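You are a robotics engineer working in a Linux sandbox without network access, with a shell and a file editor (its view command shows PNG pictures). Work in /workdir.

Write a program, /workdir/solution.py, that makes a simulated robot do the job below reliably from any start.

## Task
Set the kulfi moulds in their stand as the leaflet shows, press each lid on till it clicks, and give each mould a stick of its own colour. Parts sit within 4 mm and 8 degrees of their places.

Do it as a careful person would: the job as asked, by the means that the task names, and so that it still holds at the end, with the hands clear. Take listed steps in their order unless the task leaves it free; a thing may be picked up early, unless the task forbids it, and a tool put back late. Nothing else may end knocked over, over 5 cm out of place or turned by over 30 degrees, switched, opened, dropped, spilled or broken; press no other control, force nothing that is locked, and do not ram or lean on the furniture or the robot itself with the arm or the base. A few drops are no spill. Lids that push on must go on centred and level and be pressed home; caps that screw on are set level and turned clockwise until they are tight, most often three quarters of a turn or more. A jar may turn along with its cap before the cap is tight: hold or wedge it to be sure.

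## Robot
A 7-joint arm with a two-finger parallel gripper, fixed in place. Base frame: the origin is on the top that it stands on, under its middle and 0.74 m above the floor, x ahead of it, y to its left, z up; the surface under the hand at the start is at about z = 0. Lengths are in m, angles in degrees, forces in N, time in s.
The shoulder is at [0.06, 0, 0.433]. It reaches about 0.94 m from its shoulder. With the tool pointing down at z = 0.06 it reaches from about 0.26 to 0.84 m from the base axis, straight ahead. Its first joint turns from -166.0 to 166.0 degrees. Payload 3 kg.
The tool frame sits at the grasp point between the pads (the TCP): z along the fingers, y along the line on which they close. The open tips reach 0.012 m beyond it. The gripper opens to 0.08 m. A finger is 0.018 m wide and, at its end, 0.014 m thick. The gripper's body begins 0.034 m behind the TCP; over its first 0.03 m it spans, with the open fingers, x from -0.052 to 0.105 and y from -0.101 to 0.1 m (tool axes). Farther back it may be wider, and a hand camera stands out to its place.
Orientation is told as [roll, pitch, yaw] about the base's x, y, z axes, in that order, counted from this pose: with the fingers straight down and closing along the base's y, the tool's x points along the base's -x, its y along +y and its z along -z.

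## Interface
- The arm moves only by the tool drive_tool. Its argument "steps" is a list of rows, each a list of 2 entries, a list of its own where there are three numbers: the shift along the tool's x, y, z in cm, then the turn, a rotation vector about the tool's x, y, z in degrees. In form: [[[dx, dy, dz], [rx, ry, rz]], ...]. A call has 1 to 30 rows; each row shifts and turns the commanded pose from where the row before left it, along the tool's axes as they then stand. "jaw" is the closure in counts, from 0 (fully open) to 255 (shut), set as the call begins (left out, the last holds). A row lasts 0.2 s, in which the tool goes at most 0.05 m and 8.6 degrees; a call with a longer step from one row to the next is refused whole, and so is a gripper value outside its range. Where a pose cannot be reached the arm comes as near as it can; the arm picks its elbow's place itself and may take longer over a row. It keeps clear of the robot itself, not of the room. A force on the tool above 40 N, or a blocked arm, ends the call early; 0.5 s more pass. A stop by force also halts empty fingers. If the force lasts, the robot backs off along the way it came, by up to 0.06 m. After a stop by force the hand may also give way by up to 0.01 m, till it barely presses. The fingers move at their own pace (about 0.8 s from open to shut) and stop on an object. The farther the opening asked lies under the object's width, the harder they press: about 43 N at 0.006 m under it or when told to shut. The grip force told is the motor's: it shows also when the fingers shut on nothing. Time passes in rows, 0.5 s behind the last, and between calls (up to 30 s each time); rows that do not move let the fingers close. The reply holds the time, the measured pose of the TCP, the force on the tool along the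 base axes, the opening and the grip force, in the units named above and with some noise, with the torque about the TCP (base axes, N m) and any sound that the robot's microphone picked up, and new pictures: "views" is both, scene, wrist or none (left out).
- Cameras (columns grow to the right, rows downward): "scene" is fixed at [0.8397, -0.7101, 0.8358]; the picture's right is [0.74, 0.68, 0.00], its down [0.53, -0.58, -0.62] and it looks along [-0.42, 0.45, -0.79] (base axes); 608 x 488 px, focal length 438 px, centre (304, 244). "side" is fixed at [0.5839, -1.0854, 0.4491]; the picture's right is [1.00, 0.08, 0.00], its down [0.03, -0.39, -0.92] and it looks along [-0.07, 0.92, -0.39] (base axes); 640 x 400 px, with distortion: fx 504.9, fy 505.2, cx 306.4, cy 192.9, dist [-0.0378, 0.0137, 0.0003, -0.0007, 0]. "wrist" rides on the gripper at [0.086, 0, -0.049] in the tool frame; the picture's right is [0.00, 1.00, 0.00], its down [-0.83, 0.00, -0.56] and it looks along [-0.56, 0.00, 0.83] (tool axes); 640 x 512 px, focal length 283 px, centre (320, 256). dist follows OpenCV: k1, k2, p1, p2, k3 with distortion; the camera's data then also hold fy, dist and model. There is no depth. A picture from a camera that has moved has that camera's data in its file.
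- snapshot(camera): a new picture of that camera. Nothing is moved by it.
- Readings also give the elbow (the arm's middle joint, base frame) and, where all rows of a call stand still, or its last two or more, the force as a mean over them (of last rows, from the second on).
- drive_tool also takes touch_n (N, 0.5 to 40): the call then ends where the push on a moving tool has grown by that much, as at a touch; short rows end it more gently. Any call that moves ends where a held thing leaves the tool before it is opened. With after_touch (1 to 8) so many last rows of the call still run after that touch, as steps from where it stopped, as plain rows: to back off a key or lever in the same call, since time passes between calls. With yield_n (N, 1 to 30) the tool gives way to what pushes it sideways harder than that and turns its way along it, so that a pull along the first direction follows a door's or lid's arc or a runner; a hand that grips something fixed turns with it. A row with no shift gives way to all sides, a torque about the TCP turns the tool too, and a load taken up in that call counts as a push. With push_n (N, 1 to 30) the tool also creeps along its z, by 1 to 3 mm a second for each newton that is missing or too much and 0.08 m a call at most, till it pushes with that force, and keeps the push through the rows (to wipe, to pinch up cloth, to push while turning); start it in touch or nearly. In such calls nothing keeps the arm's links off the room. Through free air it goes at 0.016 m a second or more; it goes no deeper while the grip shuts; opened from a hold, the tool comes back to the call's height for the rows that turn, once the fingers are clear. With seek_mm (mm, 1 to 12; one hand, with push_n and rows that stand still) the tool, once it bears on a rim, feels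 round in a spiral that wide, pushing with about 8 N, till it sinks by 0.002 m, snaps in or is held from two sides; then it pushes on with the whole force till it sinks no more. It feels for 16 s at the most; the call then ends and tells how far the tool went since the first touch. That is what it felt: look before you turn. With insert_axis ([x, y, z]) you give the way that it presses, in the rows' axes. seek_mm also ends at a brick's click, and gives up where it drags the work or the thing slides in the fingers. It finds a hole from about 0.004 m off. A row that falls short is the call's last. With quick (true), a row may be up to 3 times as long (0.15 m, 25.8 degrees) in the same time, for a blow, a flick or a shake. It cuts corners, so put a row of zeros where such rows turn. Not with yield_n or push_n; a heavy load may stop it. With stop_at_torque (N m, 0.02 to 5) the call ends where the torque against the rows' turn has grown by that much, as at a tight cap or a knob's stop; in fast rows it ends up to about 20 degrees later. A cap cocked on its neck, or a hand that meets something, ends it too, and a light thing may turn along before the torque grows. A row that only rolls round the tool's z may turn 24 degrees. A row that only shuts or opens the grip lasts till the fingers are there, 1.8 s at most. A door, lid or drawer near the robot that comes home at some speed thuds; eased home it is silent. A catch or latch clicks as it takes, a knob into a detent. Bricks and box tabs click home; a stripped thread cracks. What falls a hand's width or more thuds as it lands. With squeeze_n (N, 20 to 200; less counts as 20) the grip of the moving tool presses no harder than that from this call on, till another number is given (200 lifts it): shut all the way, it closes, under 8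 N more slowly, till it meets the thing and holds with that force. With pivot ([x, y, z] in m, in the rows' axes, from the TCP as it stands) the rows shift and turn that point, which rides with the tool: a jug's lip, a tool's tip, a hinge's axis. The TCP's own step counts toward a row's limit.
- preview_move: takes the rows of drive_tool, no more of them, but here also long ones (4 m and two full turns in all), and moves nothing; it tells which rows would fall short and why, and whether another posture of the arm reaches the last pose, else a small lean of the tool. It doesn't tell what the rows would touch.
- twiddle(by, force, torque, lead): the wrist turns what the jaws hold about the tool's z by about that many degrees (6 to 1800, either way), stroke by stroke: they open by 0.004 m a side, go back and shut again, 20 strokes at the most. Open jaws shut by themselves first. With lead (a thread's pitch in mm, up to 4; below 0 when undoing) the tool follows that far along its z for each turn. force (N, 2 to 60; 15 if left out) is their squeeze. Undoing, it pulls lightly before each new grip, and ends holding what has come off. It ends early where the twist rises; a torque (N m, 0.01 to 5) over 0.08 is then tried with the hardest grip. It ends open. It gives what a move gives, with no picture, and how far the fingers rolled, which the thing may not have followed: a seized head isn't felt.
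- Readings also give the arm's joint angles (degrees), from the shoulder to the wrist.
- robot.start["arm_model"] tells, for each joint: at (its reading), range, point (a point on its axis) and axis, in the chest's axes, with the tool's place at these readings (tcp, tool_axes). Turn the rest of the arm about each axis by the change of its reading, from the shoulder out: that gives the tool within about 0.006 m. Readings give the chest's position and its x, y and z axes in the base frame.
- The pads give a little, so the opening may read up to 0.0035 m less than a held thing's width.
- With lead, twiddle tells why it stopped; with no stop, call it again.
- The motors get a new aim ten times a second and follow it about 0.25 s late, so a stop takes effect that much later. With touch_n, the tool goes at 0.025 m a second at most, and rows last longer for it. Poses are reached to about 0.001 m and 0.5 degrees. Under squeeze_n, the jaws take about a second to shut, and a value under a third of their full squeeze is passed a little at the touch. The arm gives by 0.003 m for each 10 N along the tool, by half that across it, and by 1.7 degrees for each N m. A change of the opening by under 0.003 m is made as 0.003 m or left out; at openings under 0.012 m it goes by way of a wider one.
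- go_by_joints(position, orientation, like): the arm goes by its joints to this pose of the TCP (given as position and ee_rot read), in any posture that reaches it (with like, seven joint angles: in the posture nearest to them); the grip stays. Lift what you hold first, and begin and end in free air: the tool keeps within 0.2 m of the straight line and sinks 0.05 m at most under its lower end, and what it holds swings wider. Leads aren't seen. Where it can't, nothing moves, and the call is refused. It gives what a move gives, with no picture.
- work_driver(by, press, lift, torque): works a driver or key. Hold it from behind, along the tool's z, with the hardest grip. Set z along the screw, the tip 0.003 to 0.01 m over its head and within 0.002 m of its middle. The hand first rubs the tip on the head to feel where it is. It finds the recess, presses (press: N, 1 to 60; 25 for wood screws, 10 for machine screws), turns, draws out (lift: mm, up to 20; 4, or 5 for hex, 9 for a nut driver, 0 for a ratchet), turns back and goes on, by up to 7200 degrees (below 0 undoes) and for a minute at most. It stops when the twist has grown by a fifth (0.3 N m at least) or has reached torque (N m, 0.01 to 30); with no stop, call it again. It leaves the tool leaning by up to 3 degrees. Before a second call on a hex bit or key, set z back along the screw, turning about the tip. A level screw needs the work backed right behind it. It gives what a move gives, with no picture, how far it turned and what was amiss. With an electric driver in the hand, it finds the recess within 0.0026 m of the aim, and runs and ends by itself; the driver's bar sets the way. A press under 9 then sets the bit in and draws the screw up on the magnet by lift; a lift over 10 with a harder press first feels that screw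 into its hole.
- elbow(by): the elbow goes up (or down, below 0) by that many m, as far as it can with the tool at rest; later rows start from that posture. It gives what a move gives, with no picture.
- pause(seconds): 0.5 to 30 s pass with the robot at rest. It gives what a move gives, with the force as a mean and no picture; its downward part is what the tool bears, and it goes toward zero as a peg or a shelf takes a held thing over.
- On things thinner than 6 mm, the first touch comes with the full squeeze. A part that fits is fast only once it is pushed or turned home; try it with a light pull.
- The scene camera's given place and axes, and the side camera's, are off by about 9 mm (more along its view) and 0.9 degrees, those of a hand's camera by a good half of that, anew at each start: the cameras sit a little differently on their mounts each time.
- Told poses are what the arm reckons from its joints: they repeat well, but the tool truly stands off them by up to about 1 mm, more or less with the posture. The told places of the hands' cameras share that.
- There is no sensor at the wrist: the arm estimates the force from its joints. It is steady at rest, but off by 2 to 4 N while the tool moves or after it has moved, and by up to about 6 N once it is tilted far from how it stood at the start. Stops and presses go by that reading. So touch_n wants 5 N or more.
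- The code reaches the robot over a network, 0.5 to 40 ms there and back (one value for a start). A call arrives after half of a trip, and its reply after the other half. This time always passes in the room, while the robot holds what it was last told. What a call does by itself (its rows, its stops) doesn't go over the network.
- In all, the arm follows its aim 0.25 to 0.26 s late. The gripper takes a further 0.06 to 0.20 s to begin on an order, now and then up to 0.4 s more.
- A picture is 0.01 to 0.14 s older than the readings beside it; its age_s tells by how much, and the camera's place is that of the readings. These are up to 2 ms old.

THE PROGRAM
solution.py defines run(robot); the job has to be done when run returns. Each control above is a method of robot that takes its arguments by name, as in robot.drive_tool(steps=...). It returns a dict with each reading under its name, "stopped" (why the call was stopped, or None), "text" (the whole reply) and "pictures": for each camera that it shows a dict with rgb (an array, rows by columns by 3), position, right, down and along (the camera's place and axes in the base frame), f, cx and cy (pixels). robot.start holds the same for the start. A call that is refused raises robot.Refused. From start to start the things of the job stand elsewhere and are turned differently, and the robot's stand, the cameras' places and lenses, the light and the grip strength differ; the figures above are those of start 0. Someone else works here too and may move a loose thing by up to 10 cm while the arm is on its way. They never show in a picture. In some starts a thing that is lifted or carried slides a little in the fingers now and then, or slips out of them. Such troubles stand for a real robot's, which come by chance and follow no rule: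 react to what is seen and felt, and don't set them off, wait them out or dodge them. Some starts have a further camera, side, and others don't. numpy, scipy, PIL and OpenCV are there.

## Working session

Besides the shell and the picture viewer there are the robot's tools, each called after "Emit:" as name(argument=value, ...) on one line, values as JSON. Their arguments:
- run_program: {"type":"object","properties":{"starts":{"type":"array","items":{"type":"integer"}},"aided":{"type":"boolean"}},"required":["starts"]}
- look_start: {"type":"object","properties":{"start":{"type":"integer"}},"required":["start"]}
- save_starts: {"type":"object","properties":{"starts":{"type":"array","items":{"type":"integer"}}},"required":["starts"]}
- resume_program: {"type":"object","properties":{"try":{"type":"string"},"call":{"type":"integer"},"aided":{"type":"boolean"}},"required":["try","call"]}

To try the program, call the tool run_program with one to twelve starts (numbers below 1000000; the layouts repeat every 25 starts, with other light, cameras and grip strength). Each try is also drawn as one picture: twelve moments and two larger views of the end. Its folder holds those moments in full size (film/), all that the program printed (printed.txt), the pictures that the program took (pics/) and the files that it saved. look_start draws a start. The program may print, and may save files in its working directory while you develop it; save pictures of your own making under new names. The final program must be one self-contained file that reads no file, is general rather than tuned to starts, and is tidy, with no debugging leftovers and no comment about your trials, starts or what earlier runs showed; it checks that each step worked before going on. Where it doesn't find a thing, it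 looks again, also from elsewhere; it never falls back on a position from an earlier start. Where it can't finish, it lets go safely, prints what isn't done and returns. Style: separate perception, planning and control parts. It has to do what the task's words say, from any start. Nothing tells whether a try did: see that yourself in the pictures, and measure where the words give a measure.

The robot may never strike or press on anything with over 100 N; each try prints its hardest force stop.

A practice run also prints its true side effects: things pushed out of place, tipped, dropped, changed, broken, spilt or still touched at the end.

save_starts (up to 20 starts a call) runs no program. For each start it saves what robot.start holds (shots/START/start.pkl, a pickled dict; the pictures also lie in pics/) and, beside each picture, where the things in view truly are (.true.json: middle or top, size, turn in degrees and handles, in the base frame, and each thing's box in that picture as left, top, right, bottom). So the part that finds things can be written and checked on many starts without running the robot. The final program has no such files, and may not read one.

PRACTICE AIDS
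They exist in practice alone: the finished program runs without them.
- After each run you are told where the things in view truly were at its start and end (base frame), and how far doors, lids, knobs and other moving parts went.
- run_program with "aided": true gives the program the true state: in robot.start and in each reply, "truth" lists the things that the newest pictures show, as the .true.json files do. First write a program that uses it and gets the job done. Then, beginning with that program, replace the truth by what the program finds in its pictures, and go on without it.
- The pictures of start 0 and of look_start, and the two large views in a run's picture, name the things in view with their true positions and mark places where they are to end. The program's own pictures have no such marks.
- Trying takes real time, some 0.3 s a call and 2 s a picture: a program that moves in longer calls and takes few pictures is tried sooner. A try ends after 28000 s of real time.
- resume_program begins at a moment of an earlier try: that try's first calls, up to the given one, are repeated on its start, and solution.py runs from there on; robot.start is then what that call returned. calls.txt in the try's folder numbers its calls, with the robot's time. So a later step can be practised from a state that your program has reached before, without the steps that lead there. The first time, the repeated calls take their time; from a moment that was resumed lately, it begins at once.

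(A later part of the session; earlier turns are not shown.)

View /workdir/view/a.png

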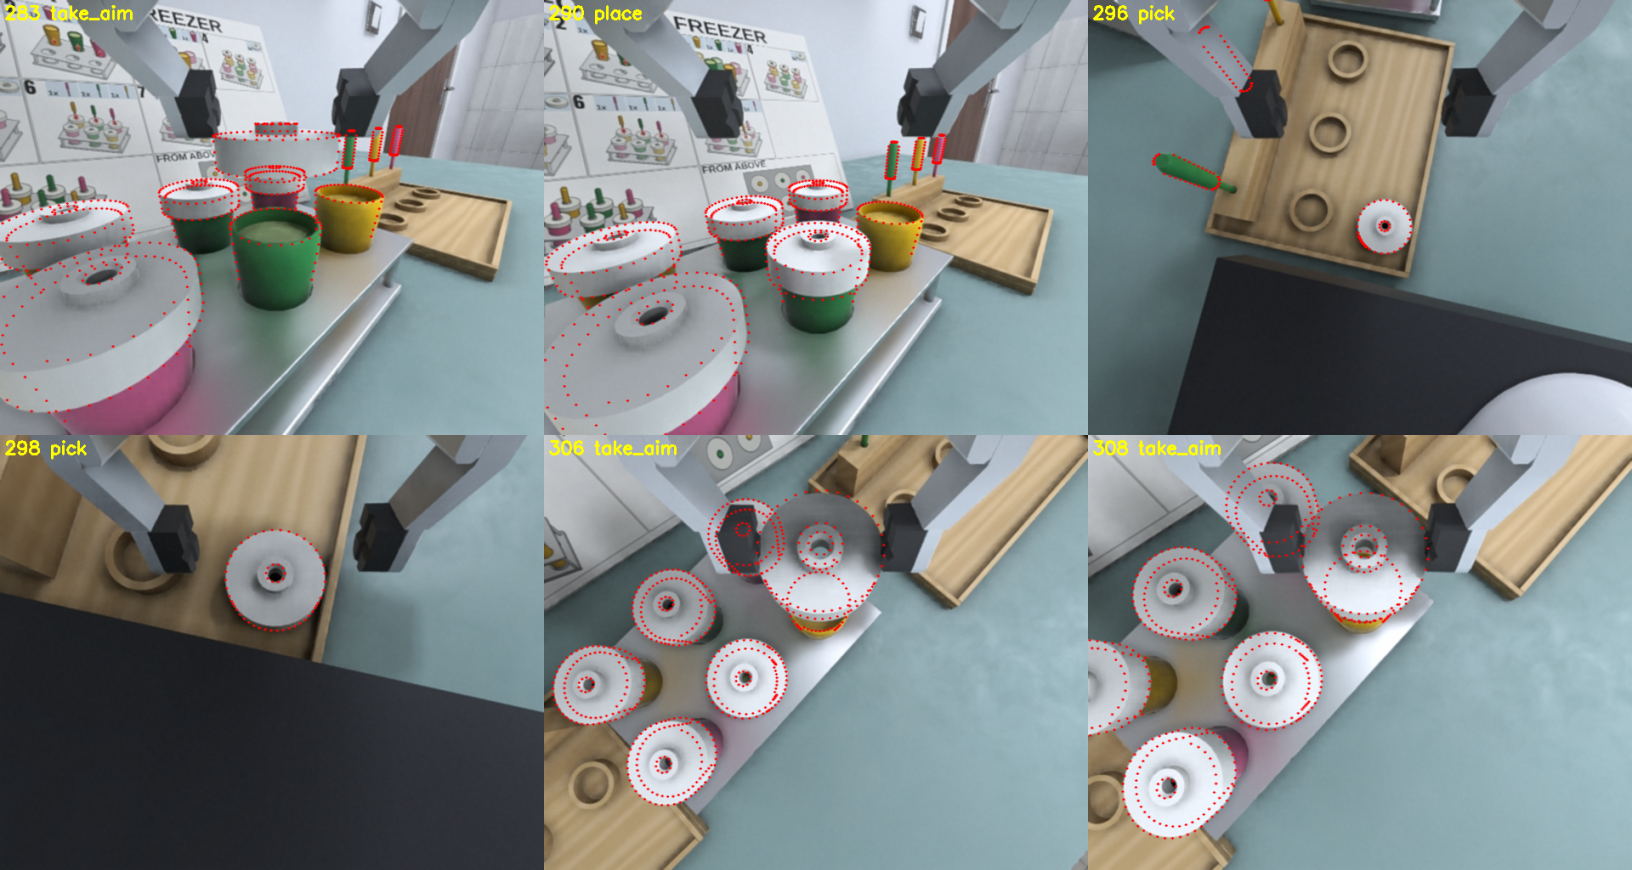

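```bash
cd /workdir && wc -l src/*.py && cat src/p0_head.py
```

```text
  229 src/p0_head.py
  520 src/p1_see.py
  293 src/p2_plan.py
  123 src/p3_ctrl.py
  400 src/p4_job.py
 1565 total
"""Set the kulfi moulds in their stand as the leaflet shows, press a lid on each and add its stick.

Parts: the kit and its geometry, perception, planning, control, and the job itself.
Lengths are in metres, angles in degrees, places in the base frame unless said otherwise.
"""
import copy
from dataclasses import dataclass, field, replace

import cv2
import numpy as np
from scipy.optimize import least_squares
from scipy.spatial.transform import Rotation

# ======================================================================================
# The kit and its geometry
# ======================================================================================

COLOURS = ("pink", "yellow", "green")
UP = np.array([0.0, 0.0, 1.0])
TOOL_DOWN = np.diag([-1.0, 1.0, -1.0])
CAMERA_PLACE = np.array([0.086, 0.0, -0.049])

MOULD_HEIGHT, MOULD_RADIUS, MOULD_FOOT_RADIUS, MOULD_WALL = 0.075, 0.021, 0.014, 0.0014
LID_HEIGHT, LID_RADIUS, BOSS_HEIGHT, BOSS_RADIUS = 0.012, 0.0246, 0.004, 0.0083
LID_ROOF = 0.003
STICK_LENGTH, HANDLE_LENGTH, HANDLE_RADIUS, SHAFT_RADIUS = 0.104, 0.044, 0.006, 0.0025
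HEIGHT = {"mould": MOULD_HEIGHT, "lid": LID_HEIGHT, "stick": STICK_LENGTH}
RADIUS = {"mould": MOULD_RADIUS, "lid": LID_RADIUS, "stick": HANDLE_RADIUS}

STAND_HALF, STAND_TOP, STAND_FLOOR = np.array([0.105, 0.070]), 0.048, 0.008
HOLE_RADIUS, HOLE_PITCH = 0.0191, 0.068
TRAY_FLOOR, TRAY_RIM, TRAY_BAR = 0.008, 0.014, 0.044
TRAY_LOW, TRAY_HIGH = np.array([-0.12, -0.1]), np.array([0.12, 0.093])
TRAY_PITCH, LID_ROW, STICK_ROW = 0.078, -0.070, 0.062
SHEET_WIDTH, SHEET_HEIGHT, SHEET_SLOPE = 0.42, 0.297, 60.0


def turn(axis, angle):
    return Rotation.from_euler(axis, angle, degrees=True).as_matrix()


def unit(vector):
    return vector / np.linalg.norm(vector, axis=-1, keepdims=True)


def dot(a, b):
    return (a * b).sum(-1)


def azimuth(vector):
    return float(np.degrees(np.arctan2(vector[1], vector[0])))


def wrap(angle):
    return (angle + 180.0) % 360.0 - 180.0


def at_height(point, z):
    return np.array([point[0], point[1], z])


def apart(a, b):
    """The distance of two places as seen from above."""
    return float(np.hypot(a[0] - b[0], a[1] - b[1]))


@dataclass
class Pose:
    """A frame: its origin, and its axes as columns."""
    p: np.ndarray
    R: np.ndarray

    def outward(self, points):
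        return self.p + np.asarray(points, float) @ self.R.T

    def inward(self, points):
        return (np.asarray(points, float) - self.p) @ self.R

    def then(self, inner):
        """The frame that stands at inner within this one."""
        return Pose(self.outward(inner.p), self.R @ inner.R)

    def inverse(self):
        return Pose(-self.p @ self.R, self.R.T)

    def shifted(self, shift):
        return Pose(self.p + shift, self.R)

    def raised(self, height):
        return self.shifted(height * UP)

    @property
    def yaw(self):
        return azimuth(self.R[:, 0])


def on_bench(place, yaw):
    return Pose(at_height(place, 0.0), turn("z", yaw))


def tool_axes(heading, lean=0.0):
    """Fingers down, closing across the heading, their tips leaning ahead; the camera is behind."""
    return turn("z", heading) @ turn("y", -lean) @ TOOL_DOWN


def told_pose(reading):
    return Pose(np.array(reading["position"], float), turn("xyz", reading["ee_rot"]) @ TOOL_DOWN)


@dataclass(eq=False)
class Part:
    """An upright mould, lid or stick; top is the middle of its upper face (a lid's without the boss)."""
    kind: str
    colour: str
    top: np.ndarray

    def __str__(self):
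        return f"{self.colour} {self.kind}"


@dataclass
class Hold:
    """A part in the fingers: the tool's lean at which it stands upright, and its top in the tool's frame."""
    part: Part
    lean: float
    top: np.ndarray

    @property
    def frame(self):
        return Pose(self.top, tool_axes(0.0, self.lean).T)

    def tool_pose(self, top, heading):
        """Where the tool has to be for the part to stand upright with its top here."""
        axes = tool_axes(heading, self.lean)
        return Pose(top - axes @ self.top, axes)


@dataclass(eq=False)
class Socket:
    """One place in the stand; row 0 is the back row, column 0 the left one."""
    row: int
    column: int
    colour: str = None
    parts: dict = field(default_factory=dict)
    clicked: bool = False

    @property
    def local(self):
        return np.array([self.column - 1.0, 0.5 - self.row, 0.0]) * HOLE_PITCH

    def __str__(self):
        return f"{('back', 'front')[self.row]} {('left', 'middle', 'right')[self.column]} place"


@dataclass
class Bench:
    """What is known of the things. The y axes of stand, trays and leaflet point to the back."""
    stand: Pose = None
    leaflet: Pose = None
    trays: list = field(default_factory=list)
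    loose: list = field(default_factory=list)
    sockets: list = field(default_factory=list)

    def parts(self):
        return self.loose + self.placed()

    def placed(self):
        return [part for socket in self.sockets for part in socket.parts.values()]

    def move_stand(self, stand):
        for part in self.placed():
            part.top = stand.outward(self.stand.inward(part.top))
        self.stand = stand


def hull_points(low, high, low_end=None, high_end=None, spacing=0.006):
    """Points on a block whose (x, y) bounds go from low..high to low_end..high_end along z."""
    counts = [int(np.ceil(abs(b - a) / spacing)) + 1 for a, b in zip(low, high)]
    grid = np.stack(np.meshgrid(*[np.linspace(0, 1, n) for n in counts]), -1).reshape(-1, 3)
    grid = grid[((grid == 0) | (grid == 1)).any(1)]
    start, stop = np.tile(low, (len(grid), 1)), np.tile(high, (len(grid), 1))
    if low_end is not None:
        start[:, :2] += grid[:, 2:] * np.subtract(low_end, low[:2])
        stop[:, :2] += grid[:, 2:] * np.subtract(high_end, high[:2])
    return start + grid * (stop - start)


def ring_points(radius, heights, count=24):
    angles = np.linspace(0, 2 * np.pi, count, endpoint=False)
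    return np.concatenate([np.c_[r * np.cos(angles), r * np.sin(angles), np.full(count, z)]
                           for r, z in np.broadcast(radius, heights)])


FINGER_TIP, FINGER_HALF_WIDTH = 0.012, 0.009
HAND_BODY = np.concatenate([
    hull_points((-0.029, -0.103, -0.115), (0.029, 0.103, -0.034), (-0.019, -0.101), (0.019, 0.101), 0.009),
    hull_points((-0.052, -0.017, -0.082), (-0.030, 0.017, -0.043), spacing=0.009),
    hull_points((-0.013, -0.014, -0.013), (0.013, 0.014, 0.013), spacing=0.009) @ turn("y", -34).T
    + [0.089, 0.0, -0.062],
    np.linspace([0.03, 0.0, -0.098], [0.08, 0.0, -0.070], 7),
    ring_points(0.046, np.arange(-0.24, -0.10, 0.02))])
FINGER = np.concatenate([
    hull_points((-0.009, 0.0, -0.007), (0.009, 0.014, FINGER_TIP), (-0.009, 0.0), (0.009, 0.012), 0.005),
    hull_points((-0.0105, 0.008, -0.027), (0.0105, 0.026, -0.007), (-0.009, 0.0), (0.009, 0.014), 0.007)])


def finger_points(opening):
    finger = FINGER + [0.0, opening / 2, 0.0]
    return np.concatenate([finger, finger * [1, -1, 1]])


def part_points(kind):
    """Points on a part, counted from its top."""
    if kind == "mould":
        return ring_points(np.linspace(MOULD_RADIUS, MOULD_FOOT_RADIUS, 6), np.linspace(0, -MOULD_HEIGHT, 6), 16)
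    if kind == "lid":
        return ring_points(LID_RADIUS, [0.0, -LID_HEIGHT])
    heights = np.linspace(0, -STICK_LENGTH, 13)
    return ring_points(np.where(heights > -HANDLE_LENGTH, HANDLE_RADIUS, SHAFT_RADIUS), heights, 8)


def sheet_frame(leaflet):
    """The leaflet's face: the origin in the middle of its lower edge, y up the slope."""
    return Pose(leaflet.p, leaflet.R @ turn("x", SHEET_SLOPE))


class Trouble(Exception):
    """A step did not work."""
```

```bash
cd /workdir && cat src/p1_see.py
```

```text
# ======================================================================================
# Perception: pictures and edges
# ======================================================================================

FINGER_LINK = hull_points((-0.012, 0.016, -0.040), (0.012, 0.044, -0.012), (-0.010, 0.003), (0.010, 0.020), 0.03)


def ramp(value, zero, one):
    return np.clip((value - zero) / (one - zero), 0.0, 1.0)


def small_move(values):
    """The frame for a shift and a rotation vector."""
    return Pose(np.array(values[:3], float), Rotation.from_rotvec(values[3:6], degrees=True).as_matrix())


def paint_maps(image):
    """For each colour of the kit, how well each pixel has it."""
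    hue, saturation, value = cv2.split(cv2.cvtColor(image / 255, cv2.COLOR_RGB2HSV))
    lit = ramp(value, 0.04, 0.10)
    return {"pink": ramp(np.abs(wrap(hue - 345)), 32, 22) * ramp(saturation, 0.15, 0.23) * lit,
            "yellow": ramp(np.abs(wrap(hue - 46)), 15, 10) * ramp(saturation, 0.52, 0.62) * lit,
            "green": ramp(np.abs(wrap(hue - 102)), 52, 42) * ramp(saturation, 0.20, 0.29) * lit,
            "white": ramp(saturation, 0.28, 0.18) * ramp(value, 0.15, 0.25)}


class View:
    """A picture of the wrist camera. Curves are arrays of short segments, of shape (..., count, 2, 3)."""

    def __init__(self, reading, mount_error):
        picture = reading["pictures"]["wrist"]
        self.image = cv2.GaussianBlur(picture["rgb"].astype(np.float32), (0, 0), 0.7)
        self.focal, self.centre = picture["f"], np.array([picture["cx"], picture["cy"]]) - 0.5
        self.tool = told_pose(reading)
        axes = np.array([picture["right"], picture["down"], picture["along"]], float).T
        self.told = Pose(self.tool.outward(CAMERA_PLACE), Rotation.from_matrix(axes).as_matrix())
        self.camera = self.told.then(mount_error)
        self.paint = paint_maps(self.image)
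        self.grains = {}
        self.free = np.zeros(self.image.shape[:2], np.float32)
        self.free[3:-12, 3:-3] = 1
        for side in (1, -1):
            for piece in (FINGER[FINGER[:, 2] > -0.008], FINGER_LINK):
                self.cover(self.tool.outward((piece + [0.0, reading["width"] / 2, 0.0]) * [1, side, 1]))

    def project(self, points):
        local = self.camera.inward(points)
        return local[..., :2] / np.maximum(local[..., 2:], 1e-3) * self.focal + self.centre

    def cover(self, points):
        """Leave out the pixels that a convex thing hides."""
        if self.camera.inward(points)[:, 2].min() > 0.01:
            hull = cv2.convexHull(np.round(self.project(points)).astype(np.int32))
            cv2.fillConvexPoly(self.free, hull, 0)
            cv2.polylines(self.free, [hull], True, 0, 5)

    def less(self, things):
        view = copy.copy(self)
        view.free = self.free.copy()
        for points in things:
            view.cover(points)
        return view

    def behind(self, things, place):
        """This view less what is hidden by those of the things that are nearer or higher than the place."""
        return self.less(points for points in things if points[:, 2].mean() > place[2]
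                         or apart(points.mean(0), self.camera.p) < apart(place, self.camera.p) - 0.01)

    def places(self, height, step, reach):
        """The points at a height that a grid of pixels shows, as far as they are within reach."""
        rows, columns = np.mgrid[0:self.free.shape[0]:step, 0:self.free.shape[1]:step].reshape(2, -1)
        rays = np.c_[(np.c_[columns, rows] - self.centre) / self.focal, np.ones(len(rows))] @ self.camera.R.T
        rays = rays[unit(rays)[:, 2] < (height - self.camera.p[2]) / reach]
        return self.camera.p + rays * ((height - self.camera.p[2]) / rays[:, 2:])

    @staticmethod
    def sample(layer, pixels):
        """A layer's values between its pixels, and zero outside."""
        flat = np.clip(pixels, -9, 9999).reshape(-1, 2).astype(np.float32)
        padded = np.concatenate([flat, np.zeros((1024 - len(flat) % 1024, 2), np.float32)]).reshape(-1, 1024, 2)
        values = cv2.remap(layer, padded, None, cv2.INTER_LINEAR)
        return values.reshape(-1, *layer.shape[2:])[:len(flat)].reshape(pixels.shape[:-1] + layer.shape[2:])

    def grain(self, blur):
        """For each pixel the doubled angle of the edge there, as a vector that is near 1 for a clear edge."""
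        if blur not in self.grains:
            smooth = cv2.GaussianBlur(np.sqrt(self.image + 8), (0, 0), blur)
            across, down = (cv2.Sobel(smooth, -1, *order) * blur / 8 for order in ((1, 0), (0, 1)))
            xx, xy, yy = dot(across, across), dot(across, down), dot(down, down)
            self.grains[blur] = np.dstack([xx - yy, 2 * xy]) / (xx + yy + 0.12 ** 2)[..., None]
        return self.grains[blur]

    def support(self, curves, blur=1.0, least=0.5):
        """How much of the curves' length the picture's edges bear out; at least that share has to be in sight."""
        ends = self.project(curves)
        middle, run = ends.mean(-2), ends[..., 1, :] - ends[..., 0, :]
        length = np.minimum(np.linalg.norm(run, axis=-1), 200) + 1e-9
        grain, seen = self.sample(self.grain(blur), middle), self.sample(self.free, middle)
        along = grain[..., 0] * (run[..., 1] ** 2 - run[..., 0] ** 2) - 2 * grain[..., 1] * run[..., 0] * run[..., 1]
        along /= dot(run, run) + 1e-9
        return dot(along * seen, length) / np.maximum(dot(seen, length), least * length.sum(-1))

    def in_sight(self, curves):
        return float(self.sample(self.free, self.project(curves.mean(-2))).mean())

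    def nearest_edges(self, curves, reach):
        """For each segment: the clearest edge within reach across it, its normal, and its weight."""
        ends = self.project(curves)
        middle, run = ends.mean(1), ends[:, 1] - ends[:, 0]
        length = np.linalg.norm(run, axis=1) + 1e-9
        normal = run[:, ::-1] * [1, -1] / length[:, None]
        offsets = np.arange(-reach - 0.5, reach + 0.51, 0.25)
        line = middle[:, None] + offsets[:, None] * normal[:, None]
        change = np.linalg.norm(self.sample(self.image, line + 0.75 * normal[:, None])
                                - self.sample(self.image, line - 0.75 * normal[:, None]), axis=-1)
        peak = (change[:, 1:-1] >= change[:, :-2]) & (change[:, 1:-1] >= change[:, 2:])
        merit = peak * change[:, 1:-1] * np.exp(-(offsets[1:-1] / reach) ** 2)
        best = merit.argmax(1) + 1
        strength = change[np.arange(len(best)), best] * (merit.max(1) > 0)
        weight = ramp(strength, 4, 14) * np.sqrt(np.minimum(length / 3, 1)) * (self.sample(self.free, middle) > 0.99)
        return middle + offsets[best][:, None] * normal, normal, weight


def fit_edges(views, model, guess, spread, reaches=(4.0, 2.5, 1.5)):
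    """The values, near the guess by about spread, for which model(values, view) lies on the pictures' edges."""
    guess, spread = np.array(guess, float), np.array(spread, float)
    change = np.zeros(len(guess))
    for reach in reaches:
        edges = [view.nearest_edges(model(guess + change * spread, view), reach) for view in views]
        scale = max(0.5, reach / 3)

        def misfit(trial):
            gaps = [dot(view.project(model(guess + trial * spread, view)).mean(1) - edge, normal) / scale
                    for view, (edge, normal, _) in zip(views, edges)]
            gaps, weights = np.concatenate(gaps), np.concatenate([weight for _, _, weight in edges])
            return np.concatenate([weights * np.sign(gaps) * np.sqrt(np.log1p(gaps ** 2)), trial])

        change = least_squares(misfit, change, xtol=1e-3, max_nfev=20).x
    return guess + change * spread


def peaks(places, scores, spacing, least, count):
    """The indices of the best scores whose places keep this far apart."""
    scores, chosen = scores.copy(), []
    while len(chosen) < count and len(scores) and scores.max() > least:
        chosen.append(int(scores.argmax()))
        scores[np.linalg.norm(places - places[chosen[-1]], axis=1) < spacing] = least
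    return chosen


# ======================================================================================
# Perception: the outlines of the things
# ======================================================================================

def around(radius, height, angle):
    return np.stack(np.broadcast_arrays(radius * np.cos(angle), radius * np.sin(angle), height), -1)


def segments(points):
    return np.stack([points[..., :-1, :], points[..., 1:, :]], -2)


def arc(radius, height, middle=0.0, half=np.pi, count=24):
    return segments(around(radius, height, middle + half * np.linspace(-1, 1, count + 1)))


def rectangle(low, high, height=0.0, count=12):
    corners = [(*low, height), (high[0], low[1], height), (*high, height), (low[0], high[1], height)]
    return np.concatenate([segments(np.linspace(a, b, count + 1)) for a, b in zip(corners, np.roll(corners, -1, 0))])


def facing(eye, radius, taper=0.0):
    """Toward where a round wall faces an eye, and how far to each side of that it is seen."""
    cosine = (radius + taper * eye[..., 2:]) / (np.hypot(eye[..., :1], eye[..., 1:2]) + 1e-9)
    return np.arctan2(eye[..., 1:2], eye[..., :1]), np.arccos(np.clip(cosine, -1, 1))


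def flanks(eye, radius, top, bottom, count, taper=0.0):
    """The two lines where a round wall turns out of sight; they shrink to nothing if it isn't seen."""
    bearing, half = facing(eye, radius, taper)
    heights = top + (bottom - top) * np.linspace(0, 1, count + 1) * (half > 0)
    return [segments(around(radius + taper * heights, heights, bearing + side * half)) for side in (-1, 1)]


TAPER = (MOULD_RADIUS - MOULD_FOOT_RADIUS) / MOULD_HEIGHT
BORE_RADIUS, CHAMFER, END_WEIGHT = 0.0047, 0.003, 3


def outline(kind, eye, whole=False):
    """A part's edges in its own frame, as seen from eye; with whole also those that a holder would hide."""
    if kind == "mould":
        bearing, half = facing(eye, MOULD_RADIUS, TAPER)
        curves = [arc(MOULD_RADIUS, 0.0, bearing + np.pi, np.pi - half),
                  arc(MOULD_RADIUS - MOULD_WALL, 0.0, bearing, 0.7 * half, 8),
                  *flanks(eye, MOULD_RADIUS, 0.0, -MOULD_HEIGHT if whole else -0.03, 16 if whole else 6, TAPER)]
        if whole:
            curves.append(arc(MOULD_FOOT_RADIUS, -MOULD_HEIGHT, bearing, half, 10))
    elif kind == "lid":
        bearing, half = facing(eye, LID_RADIUS)
        curves = [arc(LID_RADIUS, 0.0, bearing + np.pi, np.pi - half),
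                  arc(LID_RADIUS, -LID_HEIGHT, bearing, half, 16),
                  arc(BORE_RADIUS, BOSS_HEIGHT, bearing, np.pi, 10),
                  *flanks(eye, LID_RADIUS, 0.0, -LID_HEIGHT, 3)]
        if whole:
            curves += [arc(LID_RADIUS, 0.0, bearing, half, 16), arc(BOSS_RADIUS, BOSS_HEIGHT, bearing, np.pi, 14),
                       arc(BOSS_RADIUS, 0.0, bearing, half, 7)]
    else:
        bearing, half = facing(eye, HANDLE_RADIUS)
        ends = [arc(HANDLE_RADIUS - 0.0017, 0.0, bearing + np.pi, 0.6 * (np.pi - half), 5),
                arc(HANDLE_RADIUS, -HANDLE_LENGTH, bearing, 0.8 * half, 6)]
        curves = END_WEIGHT * ends + flanks(eye, HANDLE_RADIUS, -CHAMFER, -HANDLE_LENGTH, 10)
        if whole:
            curves += flanks(eye, SHAFT_RADIUS, -HANDLE_LENGTH - 0.012, -STICK_LENGTH + 0.006, 10)
    return np.concatenate(curves, -3)


def painted_points(kind, eye):
    """Points of a part, in its own frame, that show its colour."""
    if kind == "mould":
        bearing, half = facing(eye, MOULD_RADIUS, TAPER)
        fan, depth = np.tile([-0.6, 0.0, 0.6], 3), np.repeat([-0.004, -0.014, -0.024], 3)
        return np.concatenate([around(MOULD_RADIUS + TAPER * depth, depth, bearing + half * fan),
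                               around(MOULD_RADIUS - MOULD_WALL, -0.003, bearing + np.pi + fan[:3])], -2)
    bearing = facing(eye, 0.0)[0]
    if kind == "lid":
        return around(0.018, 0.0, bearing + np.linspace(0, 2 * np.pi, 10, endpoint=False))
    return around(0.0, np.linspace(-0.002, 0.006 - HANDLE_LENGTH, 6), bearing)


def outline_at(kind, frame, view, whole=False):
    return frame.outward(outline(kind, frame.inward(view.camera.p), whole))


def upright(top):
    return Pose(np.array(top, float), np.eye(3))


def hulls(parts, floor=0.0):
    """Convex sets of points that stand for the parts, from a height upward."""
    return [np.maximum(part.top + part_points(part.kind), [-np.inf, -np.inf, floor]) for part in parts]


# ======================================================================================
# Perception: moulds, lids and sticks
# ======================================================================================

SURE, NEW = 0.42, 0.55
SIGHT = 0.60


def paint_share(view, kind, colour, tops):
    pixels = view.project(tops[..., None, :] + painted_points(kind, view.camera.p - tops))
    seen = view.sample(view.free, pixels)
    share = dot(view.sample(view.paint[colour], pixels), seen) / np.maximum(seen.sum(-1), 0.5 * seen.shape[-1])
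    if kind == "lid":
        face = np.median(view.sample(view.image, pixels).sum(-1), axis=-1)
        bore = view.sample(view.image, view.project(tops + BOSS_HEIGHT * UP)).sum(-1)
        share = share * ramp(bore / (face + 1), 0.92, 0.75)
    return share


def likeness(view, kind, colour, tops, blur=1.0, least=0.8):
    """How well upright parts with their tops here fit the picture, from 0 to 1."""
    support = view.support(tops[..., None, None, :] + outline(kind, view.camera.p - tops), blur, least)
    return np.maximum(support, 0) * ramp(paint_share(view, kind, colour, tops), 0.2, 0.75)


def refine(views, kind, top, height_spread=0.0002):
    def model(values, view):
        return outline_at(kind, upright(values), view)
    return fit_edges(views, model, top, [0.01, 0.01, height_spread])


def among(view, bench, part):
    """The view less what the other parts hide of this one."""
    others = hulls(other for other in bench.loose if other is not part)
    others += hulls((other for other in bench.placed() if other is not part), STAND_TOP)
    return view.behind([points for points in others if points[:, 2].max() > part.top[2] - 0.001
                        or apart(points.mean(0), part.top) > 0.01], part.top)


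def locate(views, bench, part, height_spread=0.0002, least=SURE):
    """The top of a part that the newest view shows about where it was thought to be, or None."""
    views = [among(view, bench, part) for view in views]
    shifts = np.mgrid[-6:7, -6:7, 0:1].reshape(3, -1).T * 0.001
    scores = likeness(views[-1], part.kind, part.colour, part.top + shifts, 2.0, 0.35)
    top = refine(views, part.kind, part.top + shifts[(scores - 5 * np.linalg.norm(shifts, axis=1)).argmax()], height_spread)
    return top if likeness(views[-1], part.kind, part.colour, top, 1.5, 0.35) > least else None


def standing_heights(bench, kind, places):
    """How high the tops of parts are that stand at these places: on a tray or the stand's floor, or beside them."""
    on_tray = (np.abs(bench.stand.inward(places)[:, :2]) < STAND_HALF).all(1) | (len(bench.trays) < 2)
    for tray in bench.trays:
        spots = tray.inward(places)[:, :2]
        on_tray |= ((spots > TRAY_LOW) & (spots < TRAY_HIGH)).all(1)
    return HEIGHT[kind] + TRAY_FLOOR * on_tray


def find_parts(view, bench):
    """The upright parts in a view besides the known ones. What one part explains is not counted for another."""
    rest, rated, found = view.less(hulls(bench.parts())), [], []
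    for kind in HEIGHT:
        places = np.concatenate([
            grid[np.abs(standing_heights(bench, kind, grid) - grid[:, 2]) < 0.001]
            for grid in (rest.places(HEIGHT[kind] + floor, 2, SIGHT) for floor in (0.0, TRAY_FLOOR))])
        for colour in ("white",) if kind == "lid" else COLOURS:
            tops = places[paint_share(rest, kind, colour, places) > 0.4]
            for index in peaks(tops, likeness(view, kind, colour, tops, 1.5), RADIUS[kind], 0.35, 10):
                top = refine([view], kind, tops[index])
                rated.append((likeness(view, kind, colour, top), Part(kind, colour, top)))
    for score, part in sorted(rated, key=lambda entry: -entry[0]):
        own = rest.project(part.top + painted_points(part.kind, view.camera.p - part.top))
        if score > NEW and rest.sample(rest.free, own).mean() > 0.5:
            found.append(part)
            rest = rest.less(hulls([part]))
    return found


def plain_to_see(view, bench, part):
    in_sight = among(view, bench, part).in_sight(outline_at(part.kind, upright(part.top), view))
    return in_sight > 0.85 and np.linalg.norm(part.top - view.camera.p) < SIGHT


def take_stock(bench, view):
    """Bring the list of loose parts in line with a view."""
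    for part in [part for part in bench.loose if plain_to_see(view, bench, part)]:
        top = locate([view], bench, part)
        if top is None:
            bench.loose.remove(part)
        else:
            part.top = top
    for part in find_parts(view, bench):
        if all(apart(part.top, other.top) > RADIUS[part.kind] for other in bench.parts()):
            bench.loose.append(part)


def find_trays(bench):
    """The trays' poses, from the rows in which the loose parts stand."""
    rows = {"lid": LID_ROW, "mould": 0.0, "stick": STICK_ROW}
    places = np.array([part.top[:2] for part in bench.loose]).reshape(-1, 2)
    slots = np.array([[(k * TRAY_PITCH, rows[part.kind], 0.0) for k in (-1, 0, 1)] for part in bench.loose])

    def misfit(values):
        gaps = on_bench(values, values[2]).outward(slots)[..., :2] - places[:, None]
        return gaps[np.arange(len(gaps)), dot(gaps, gaps).argmin(1)] / 0.005

    def members(values):
        return np.exp(-dot(misfit(values), misfit(values)) / 4).sum()

    trays = []
    guesses = [(*(place - (turn("z", yaw) @ slot)[:2]), yaw) for place, own in zip(places, slots) for slot in own
               for yaw in bench.stand.yaw + np.arange(-45, 46, 3)]
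    for guess in sorted(guesses, key=members, reverse=True):
        if members(guess) > 2.2 and all(apart(guess, tray.p) > 0.25 for tray in trays):
            fit = least_squares(lambda values: misfit(values).ravel(), guess, loss="arctan", x_scale=[0.005, 0.005, 2])
            trays.append(on_bench(fit.x, fit.x[2]))
    return trays


def find_held(view, hold):
    """How a part now sits in the fingers, or None if it isn't seen there."""
    kind, best = hold.part.kind, (0.0, None)
    shifts = np.mgrid[-12:13, 0:1, -8:25].reshape(3, -1).T * 0.001
    for tilt in range(-30, 31, 3):
        frame = view.tool.then(replace(hold, lean=hold.lean + tilt).frame)
        tops = frame.inward(view.tool.outward(hold.top + shifts))
        curves = tops[:, None, None] + outline(kind, frame.inward(view.camera.p) - tops, True)
        scores = view.support(frame.outward(curves), 2.0) - 3 * np.linalg.norm(shifts, axis=1) - 0.003 * abs(tilt)
        if scores.max() > best[0]:
            best = (scores.max(), np.r_[hold.top + shifts[scores.argmax()], hold.lean + tilt])
    if best[1] is None:
        return None

    def model(values, _):
        return outline_at(kind, view.tool.then(Hold(hold.part, values[3], values[:3]).frame), view, True)

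    values = fit_edges([view], model, best[1], [0.002, 0.0002, 0.002, 1.0])
    return Hold(hold.part, values[3], values[:3]) if view.support(model(values, view), 1.5) > SURE else None


# ======================================================================================
# Perception: the stand and the leaflet
# ======================================================================================

def socket_ring(socket):
    """The middle, in the stand's frame, and the radius of the uppermost ring that a place shows."""
    for kind in ("lid", "mould"):
        if kind in socket.parts:
            return at_height(socket.local, socket.parts[kind].top[2]), RADIUS[kind]
    return at_height(socket.local, STAND_TOP), HOLE_RADIUS


def stand_curves(sockets):
    return np.concatenate([rectangle(-STAND_HALF, STAND_HALF, STAND_TOP)]
                          + [middle + arc(radius, 0.0, count=16) for middle, radius in map(socket_ring, sockets)])


def fit_stand(views, sockets, stand):
    curves = stand_curves(sockets)
    values = fit_edges(views, lambda values, _: on_bench(values, values[2]).outward(curves),
                       [*stand.p[:2], stand.yaw], [0.01, 0.01, 5.0])
    return on_bench(values, values[2])


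def find_stand(view, sockets, yaws=range(0, 180, 2)):
    """The stand's pose, or None: each ring in the picture is tried as each of its places."""
    curves, rings, best = stand_curves(sockets), {}, (0.0, None)
    for middle, radius in map(socket_ring, sockets):
        if radius not in rings:
            places = view.places(middle[2], 2, 0.9)
            scores = view.support(places[:, None, None] + arc(radius, 0.0, count=12), 1.5, 0.8)
            rings[radius] = places[peaks(places, scores, radius, 0.2, 40)]
        for yaw in yaws if len(rings[radius]) else ():
            origins = rings[radius] - turn("z", yaw) @ middle
            scores = view.support(origins[:, None, None] + curves @ turn("z", yaw).T, 1.5, 0.7)
            if scores.max() > best[0]:
                best = (scores.max(), on_bench(origins[scores.argmax()], yaw))
    if best[1] is None:
        return None
    stand = fit_stand([view], sockets, best[1])
    return stand if view.support(stand.outward(curves), 1.0, 0.7) > SURE else None


def yaws_near(stand):
    return stand.yaw + np.arange(-60, 61, 2)


def confirm_stand(view, bench):
    """The stand's pose if the view shows it about where it was thought to be, or None."""
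    view = view.behind(hulls(bench.loose), at_height(bench.stand.p, STAND_TOP)).less(hulls(bench.placed(), STAND_TOP))
    empty = [Socket(socket.row, socket.column) for socket in bench.sockets]
    stand = fit_stand([view], empty, bench.stand)
    return stand if view.support(stand.outward(stand_curves(empty)), 1.5, 0.15) > NEW else None


def calibrate(views, sockets, stand):
    """The stand's pose and the error of the camera's mount, from views of the stand from all sides."""
    curves = stand_curves(sockets)

    def model(values, view):
        true_camera = view.told.then(small_move(values[3:]))
        return view.camera.outward(true_camera.inward(on_bench(values, values[2]).outward(curves)))

    seen = [(view, find_stand(view, sockets, yaws_near(stand))) for view in views]
    seen = [(view, pose) for view, pose in seen if pose is not None]
    if len(seen) < 3:
        raise Trouble("the stand was not seen from enough sides")
    views, spread = [view for view, _ in seen], np.array([0.05, 0.05, 20.0] + [0.005] * 3 + [0.7] * 3)
    guess = np.r_[seen[0][1].p[:2], seen[0][1].yaw, np.zeros(6)]

    def misfit(change):
        gaps = [view.project(model(guess + change * spread, view)) - view.project(pose.outward(curves))
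                for view, pose in seen]
        return np.concatenate([np.ravel(gaps) / 4, change])

    guess = guess + least_squares(misfit, np.zeros(9), loss="soft_l1").x * spread
    values = fit_edges(views, model, guess, spread, (3.0, 2.0, 1.5))
    return on_bench(values, values[2]), small_move(values[3:])


PLAN_MIDDLE, PLAN_HALF = np.array([0.1008, 0.0454, 0.0]), np.array([0.0519, 0.0345])
PLAN_SCALE, DISC_RADIUS, DOT_RADIUS = 0.488, 0.0115, 0.0018


def plan_curves(sockets):
    """The leaflet's drawing of the stand from above, in the sheet's frame."""
    return PLAN_MIDDLE + np.concatenate([rectangle(-PLAN_HALF, PLAN_HALF, count=6)]
                                        + [PLAN_SCALE * s.local + arc(DISC_RADIUS, 0.0, count=8) for s in sockets])


def sheet_curves(sockets):
    edges = rectangle((-SHEET_WIDTH / 2, 0.0), (SHEET_WIDTH / 2, SHEET_HEIGHT), count=8)
    return np.concatenate([edges[edges[:, :, 1].max(1) < SHEET_HEIGHT / 2], plan_curves(sockets)])


def find_leaflet(view, sockets, stand):
    """The pose of the leaflet if it stands behind the stand, or None."""
    curves, found = sheet_curves(sockets), []
    grid = np.mgrid[-0.2:0.2:0.005, 0.12:0.42:0.005, 0:1].reshape(3, -1).T
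    origins = stand.outward(grid)
    for yaw in stand.yaw + np.arange(-39, 40, 3):
        turned = sheet_frame(on_bench((0.0, 0.0), yaw)).outward(curves)
        scores = view.support(origins[:, None, None] + turned, 2.0, 0.8)
        found += [(scores[index], *origins[index][:2], yaw) for index in peaks(origins, scores, 0.02, 0.1, 2)]

    def model(values, _):
        return sheet_frame(on_bench(values, values[2])).outward(curves)

    fits = [fit_edges([view], model, guess[1:], [0.02, 0.02, 5.0]) for guess in sorted(found, reverse=True)[:6]]
    rated = [(view.support(model(values, view), 1.0, 0.8), *values) for values in fits]
    if not rated or max(rated)[0] < SURE:
        return None
    return on_bench(max(rated)[1:], max(rated)[3])


def read_leaflet(view, sockets, leaflet):
    """The colour that the leaflet's plan shows in each place, or None if it isn't clear."""
    curves = plan_curves(sockets)

    def sheet(values):
        return sheet_frame(leaflet).then(small_move(values))

    values = fit_edges([view], lambda values, _: sheet(values).outward(curves), np.zeros(6),
                       [0.01, 0.01, 0.005, 2.0, 2.0, 2.0], (6.0, 4.0, 2.5, 1.5))
    if view.support(sheet(values).outward(curves), 1.0, 1.0) < SURE:
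        return None
    colours = []
    for socket in sockets:
        spot, paper = (view.sample(view.image, view.project(sheet(values).outward(
            PLAN_MIDDLE + PLAN_SCALE * socket.local + ring_points(radius, [0.0])))).mean(0)
            for radius in (DOT_RADIUS / 2, 0.75 * DISC_RADIUS))
        hue, saturation, _ = cv2.cvtColor(np.float32([[spot / paper]]), cv2.COLOR_RGB2HSV)[0, 0]
        misses = [abs(wrap(hue - own)) for own in (338, 45, 125)]
        if saturation < 0.12 or min(misses) > 35:
            return None
        colours.append(COLOURS[int(np.argmin(misses))])
    return colours
```

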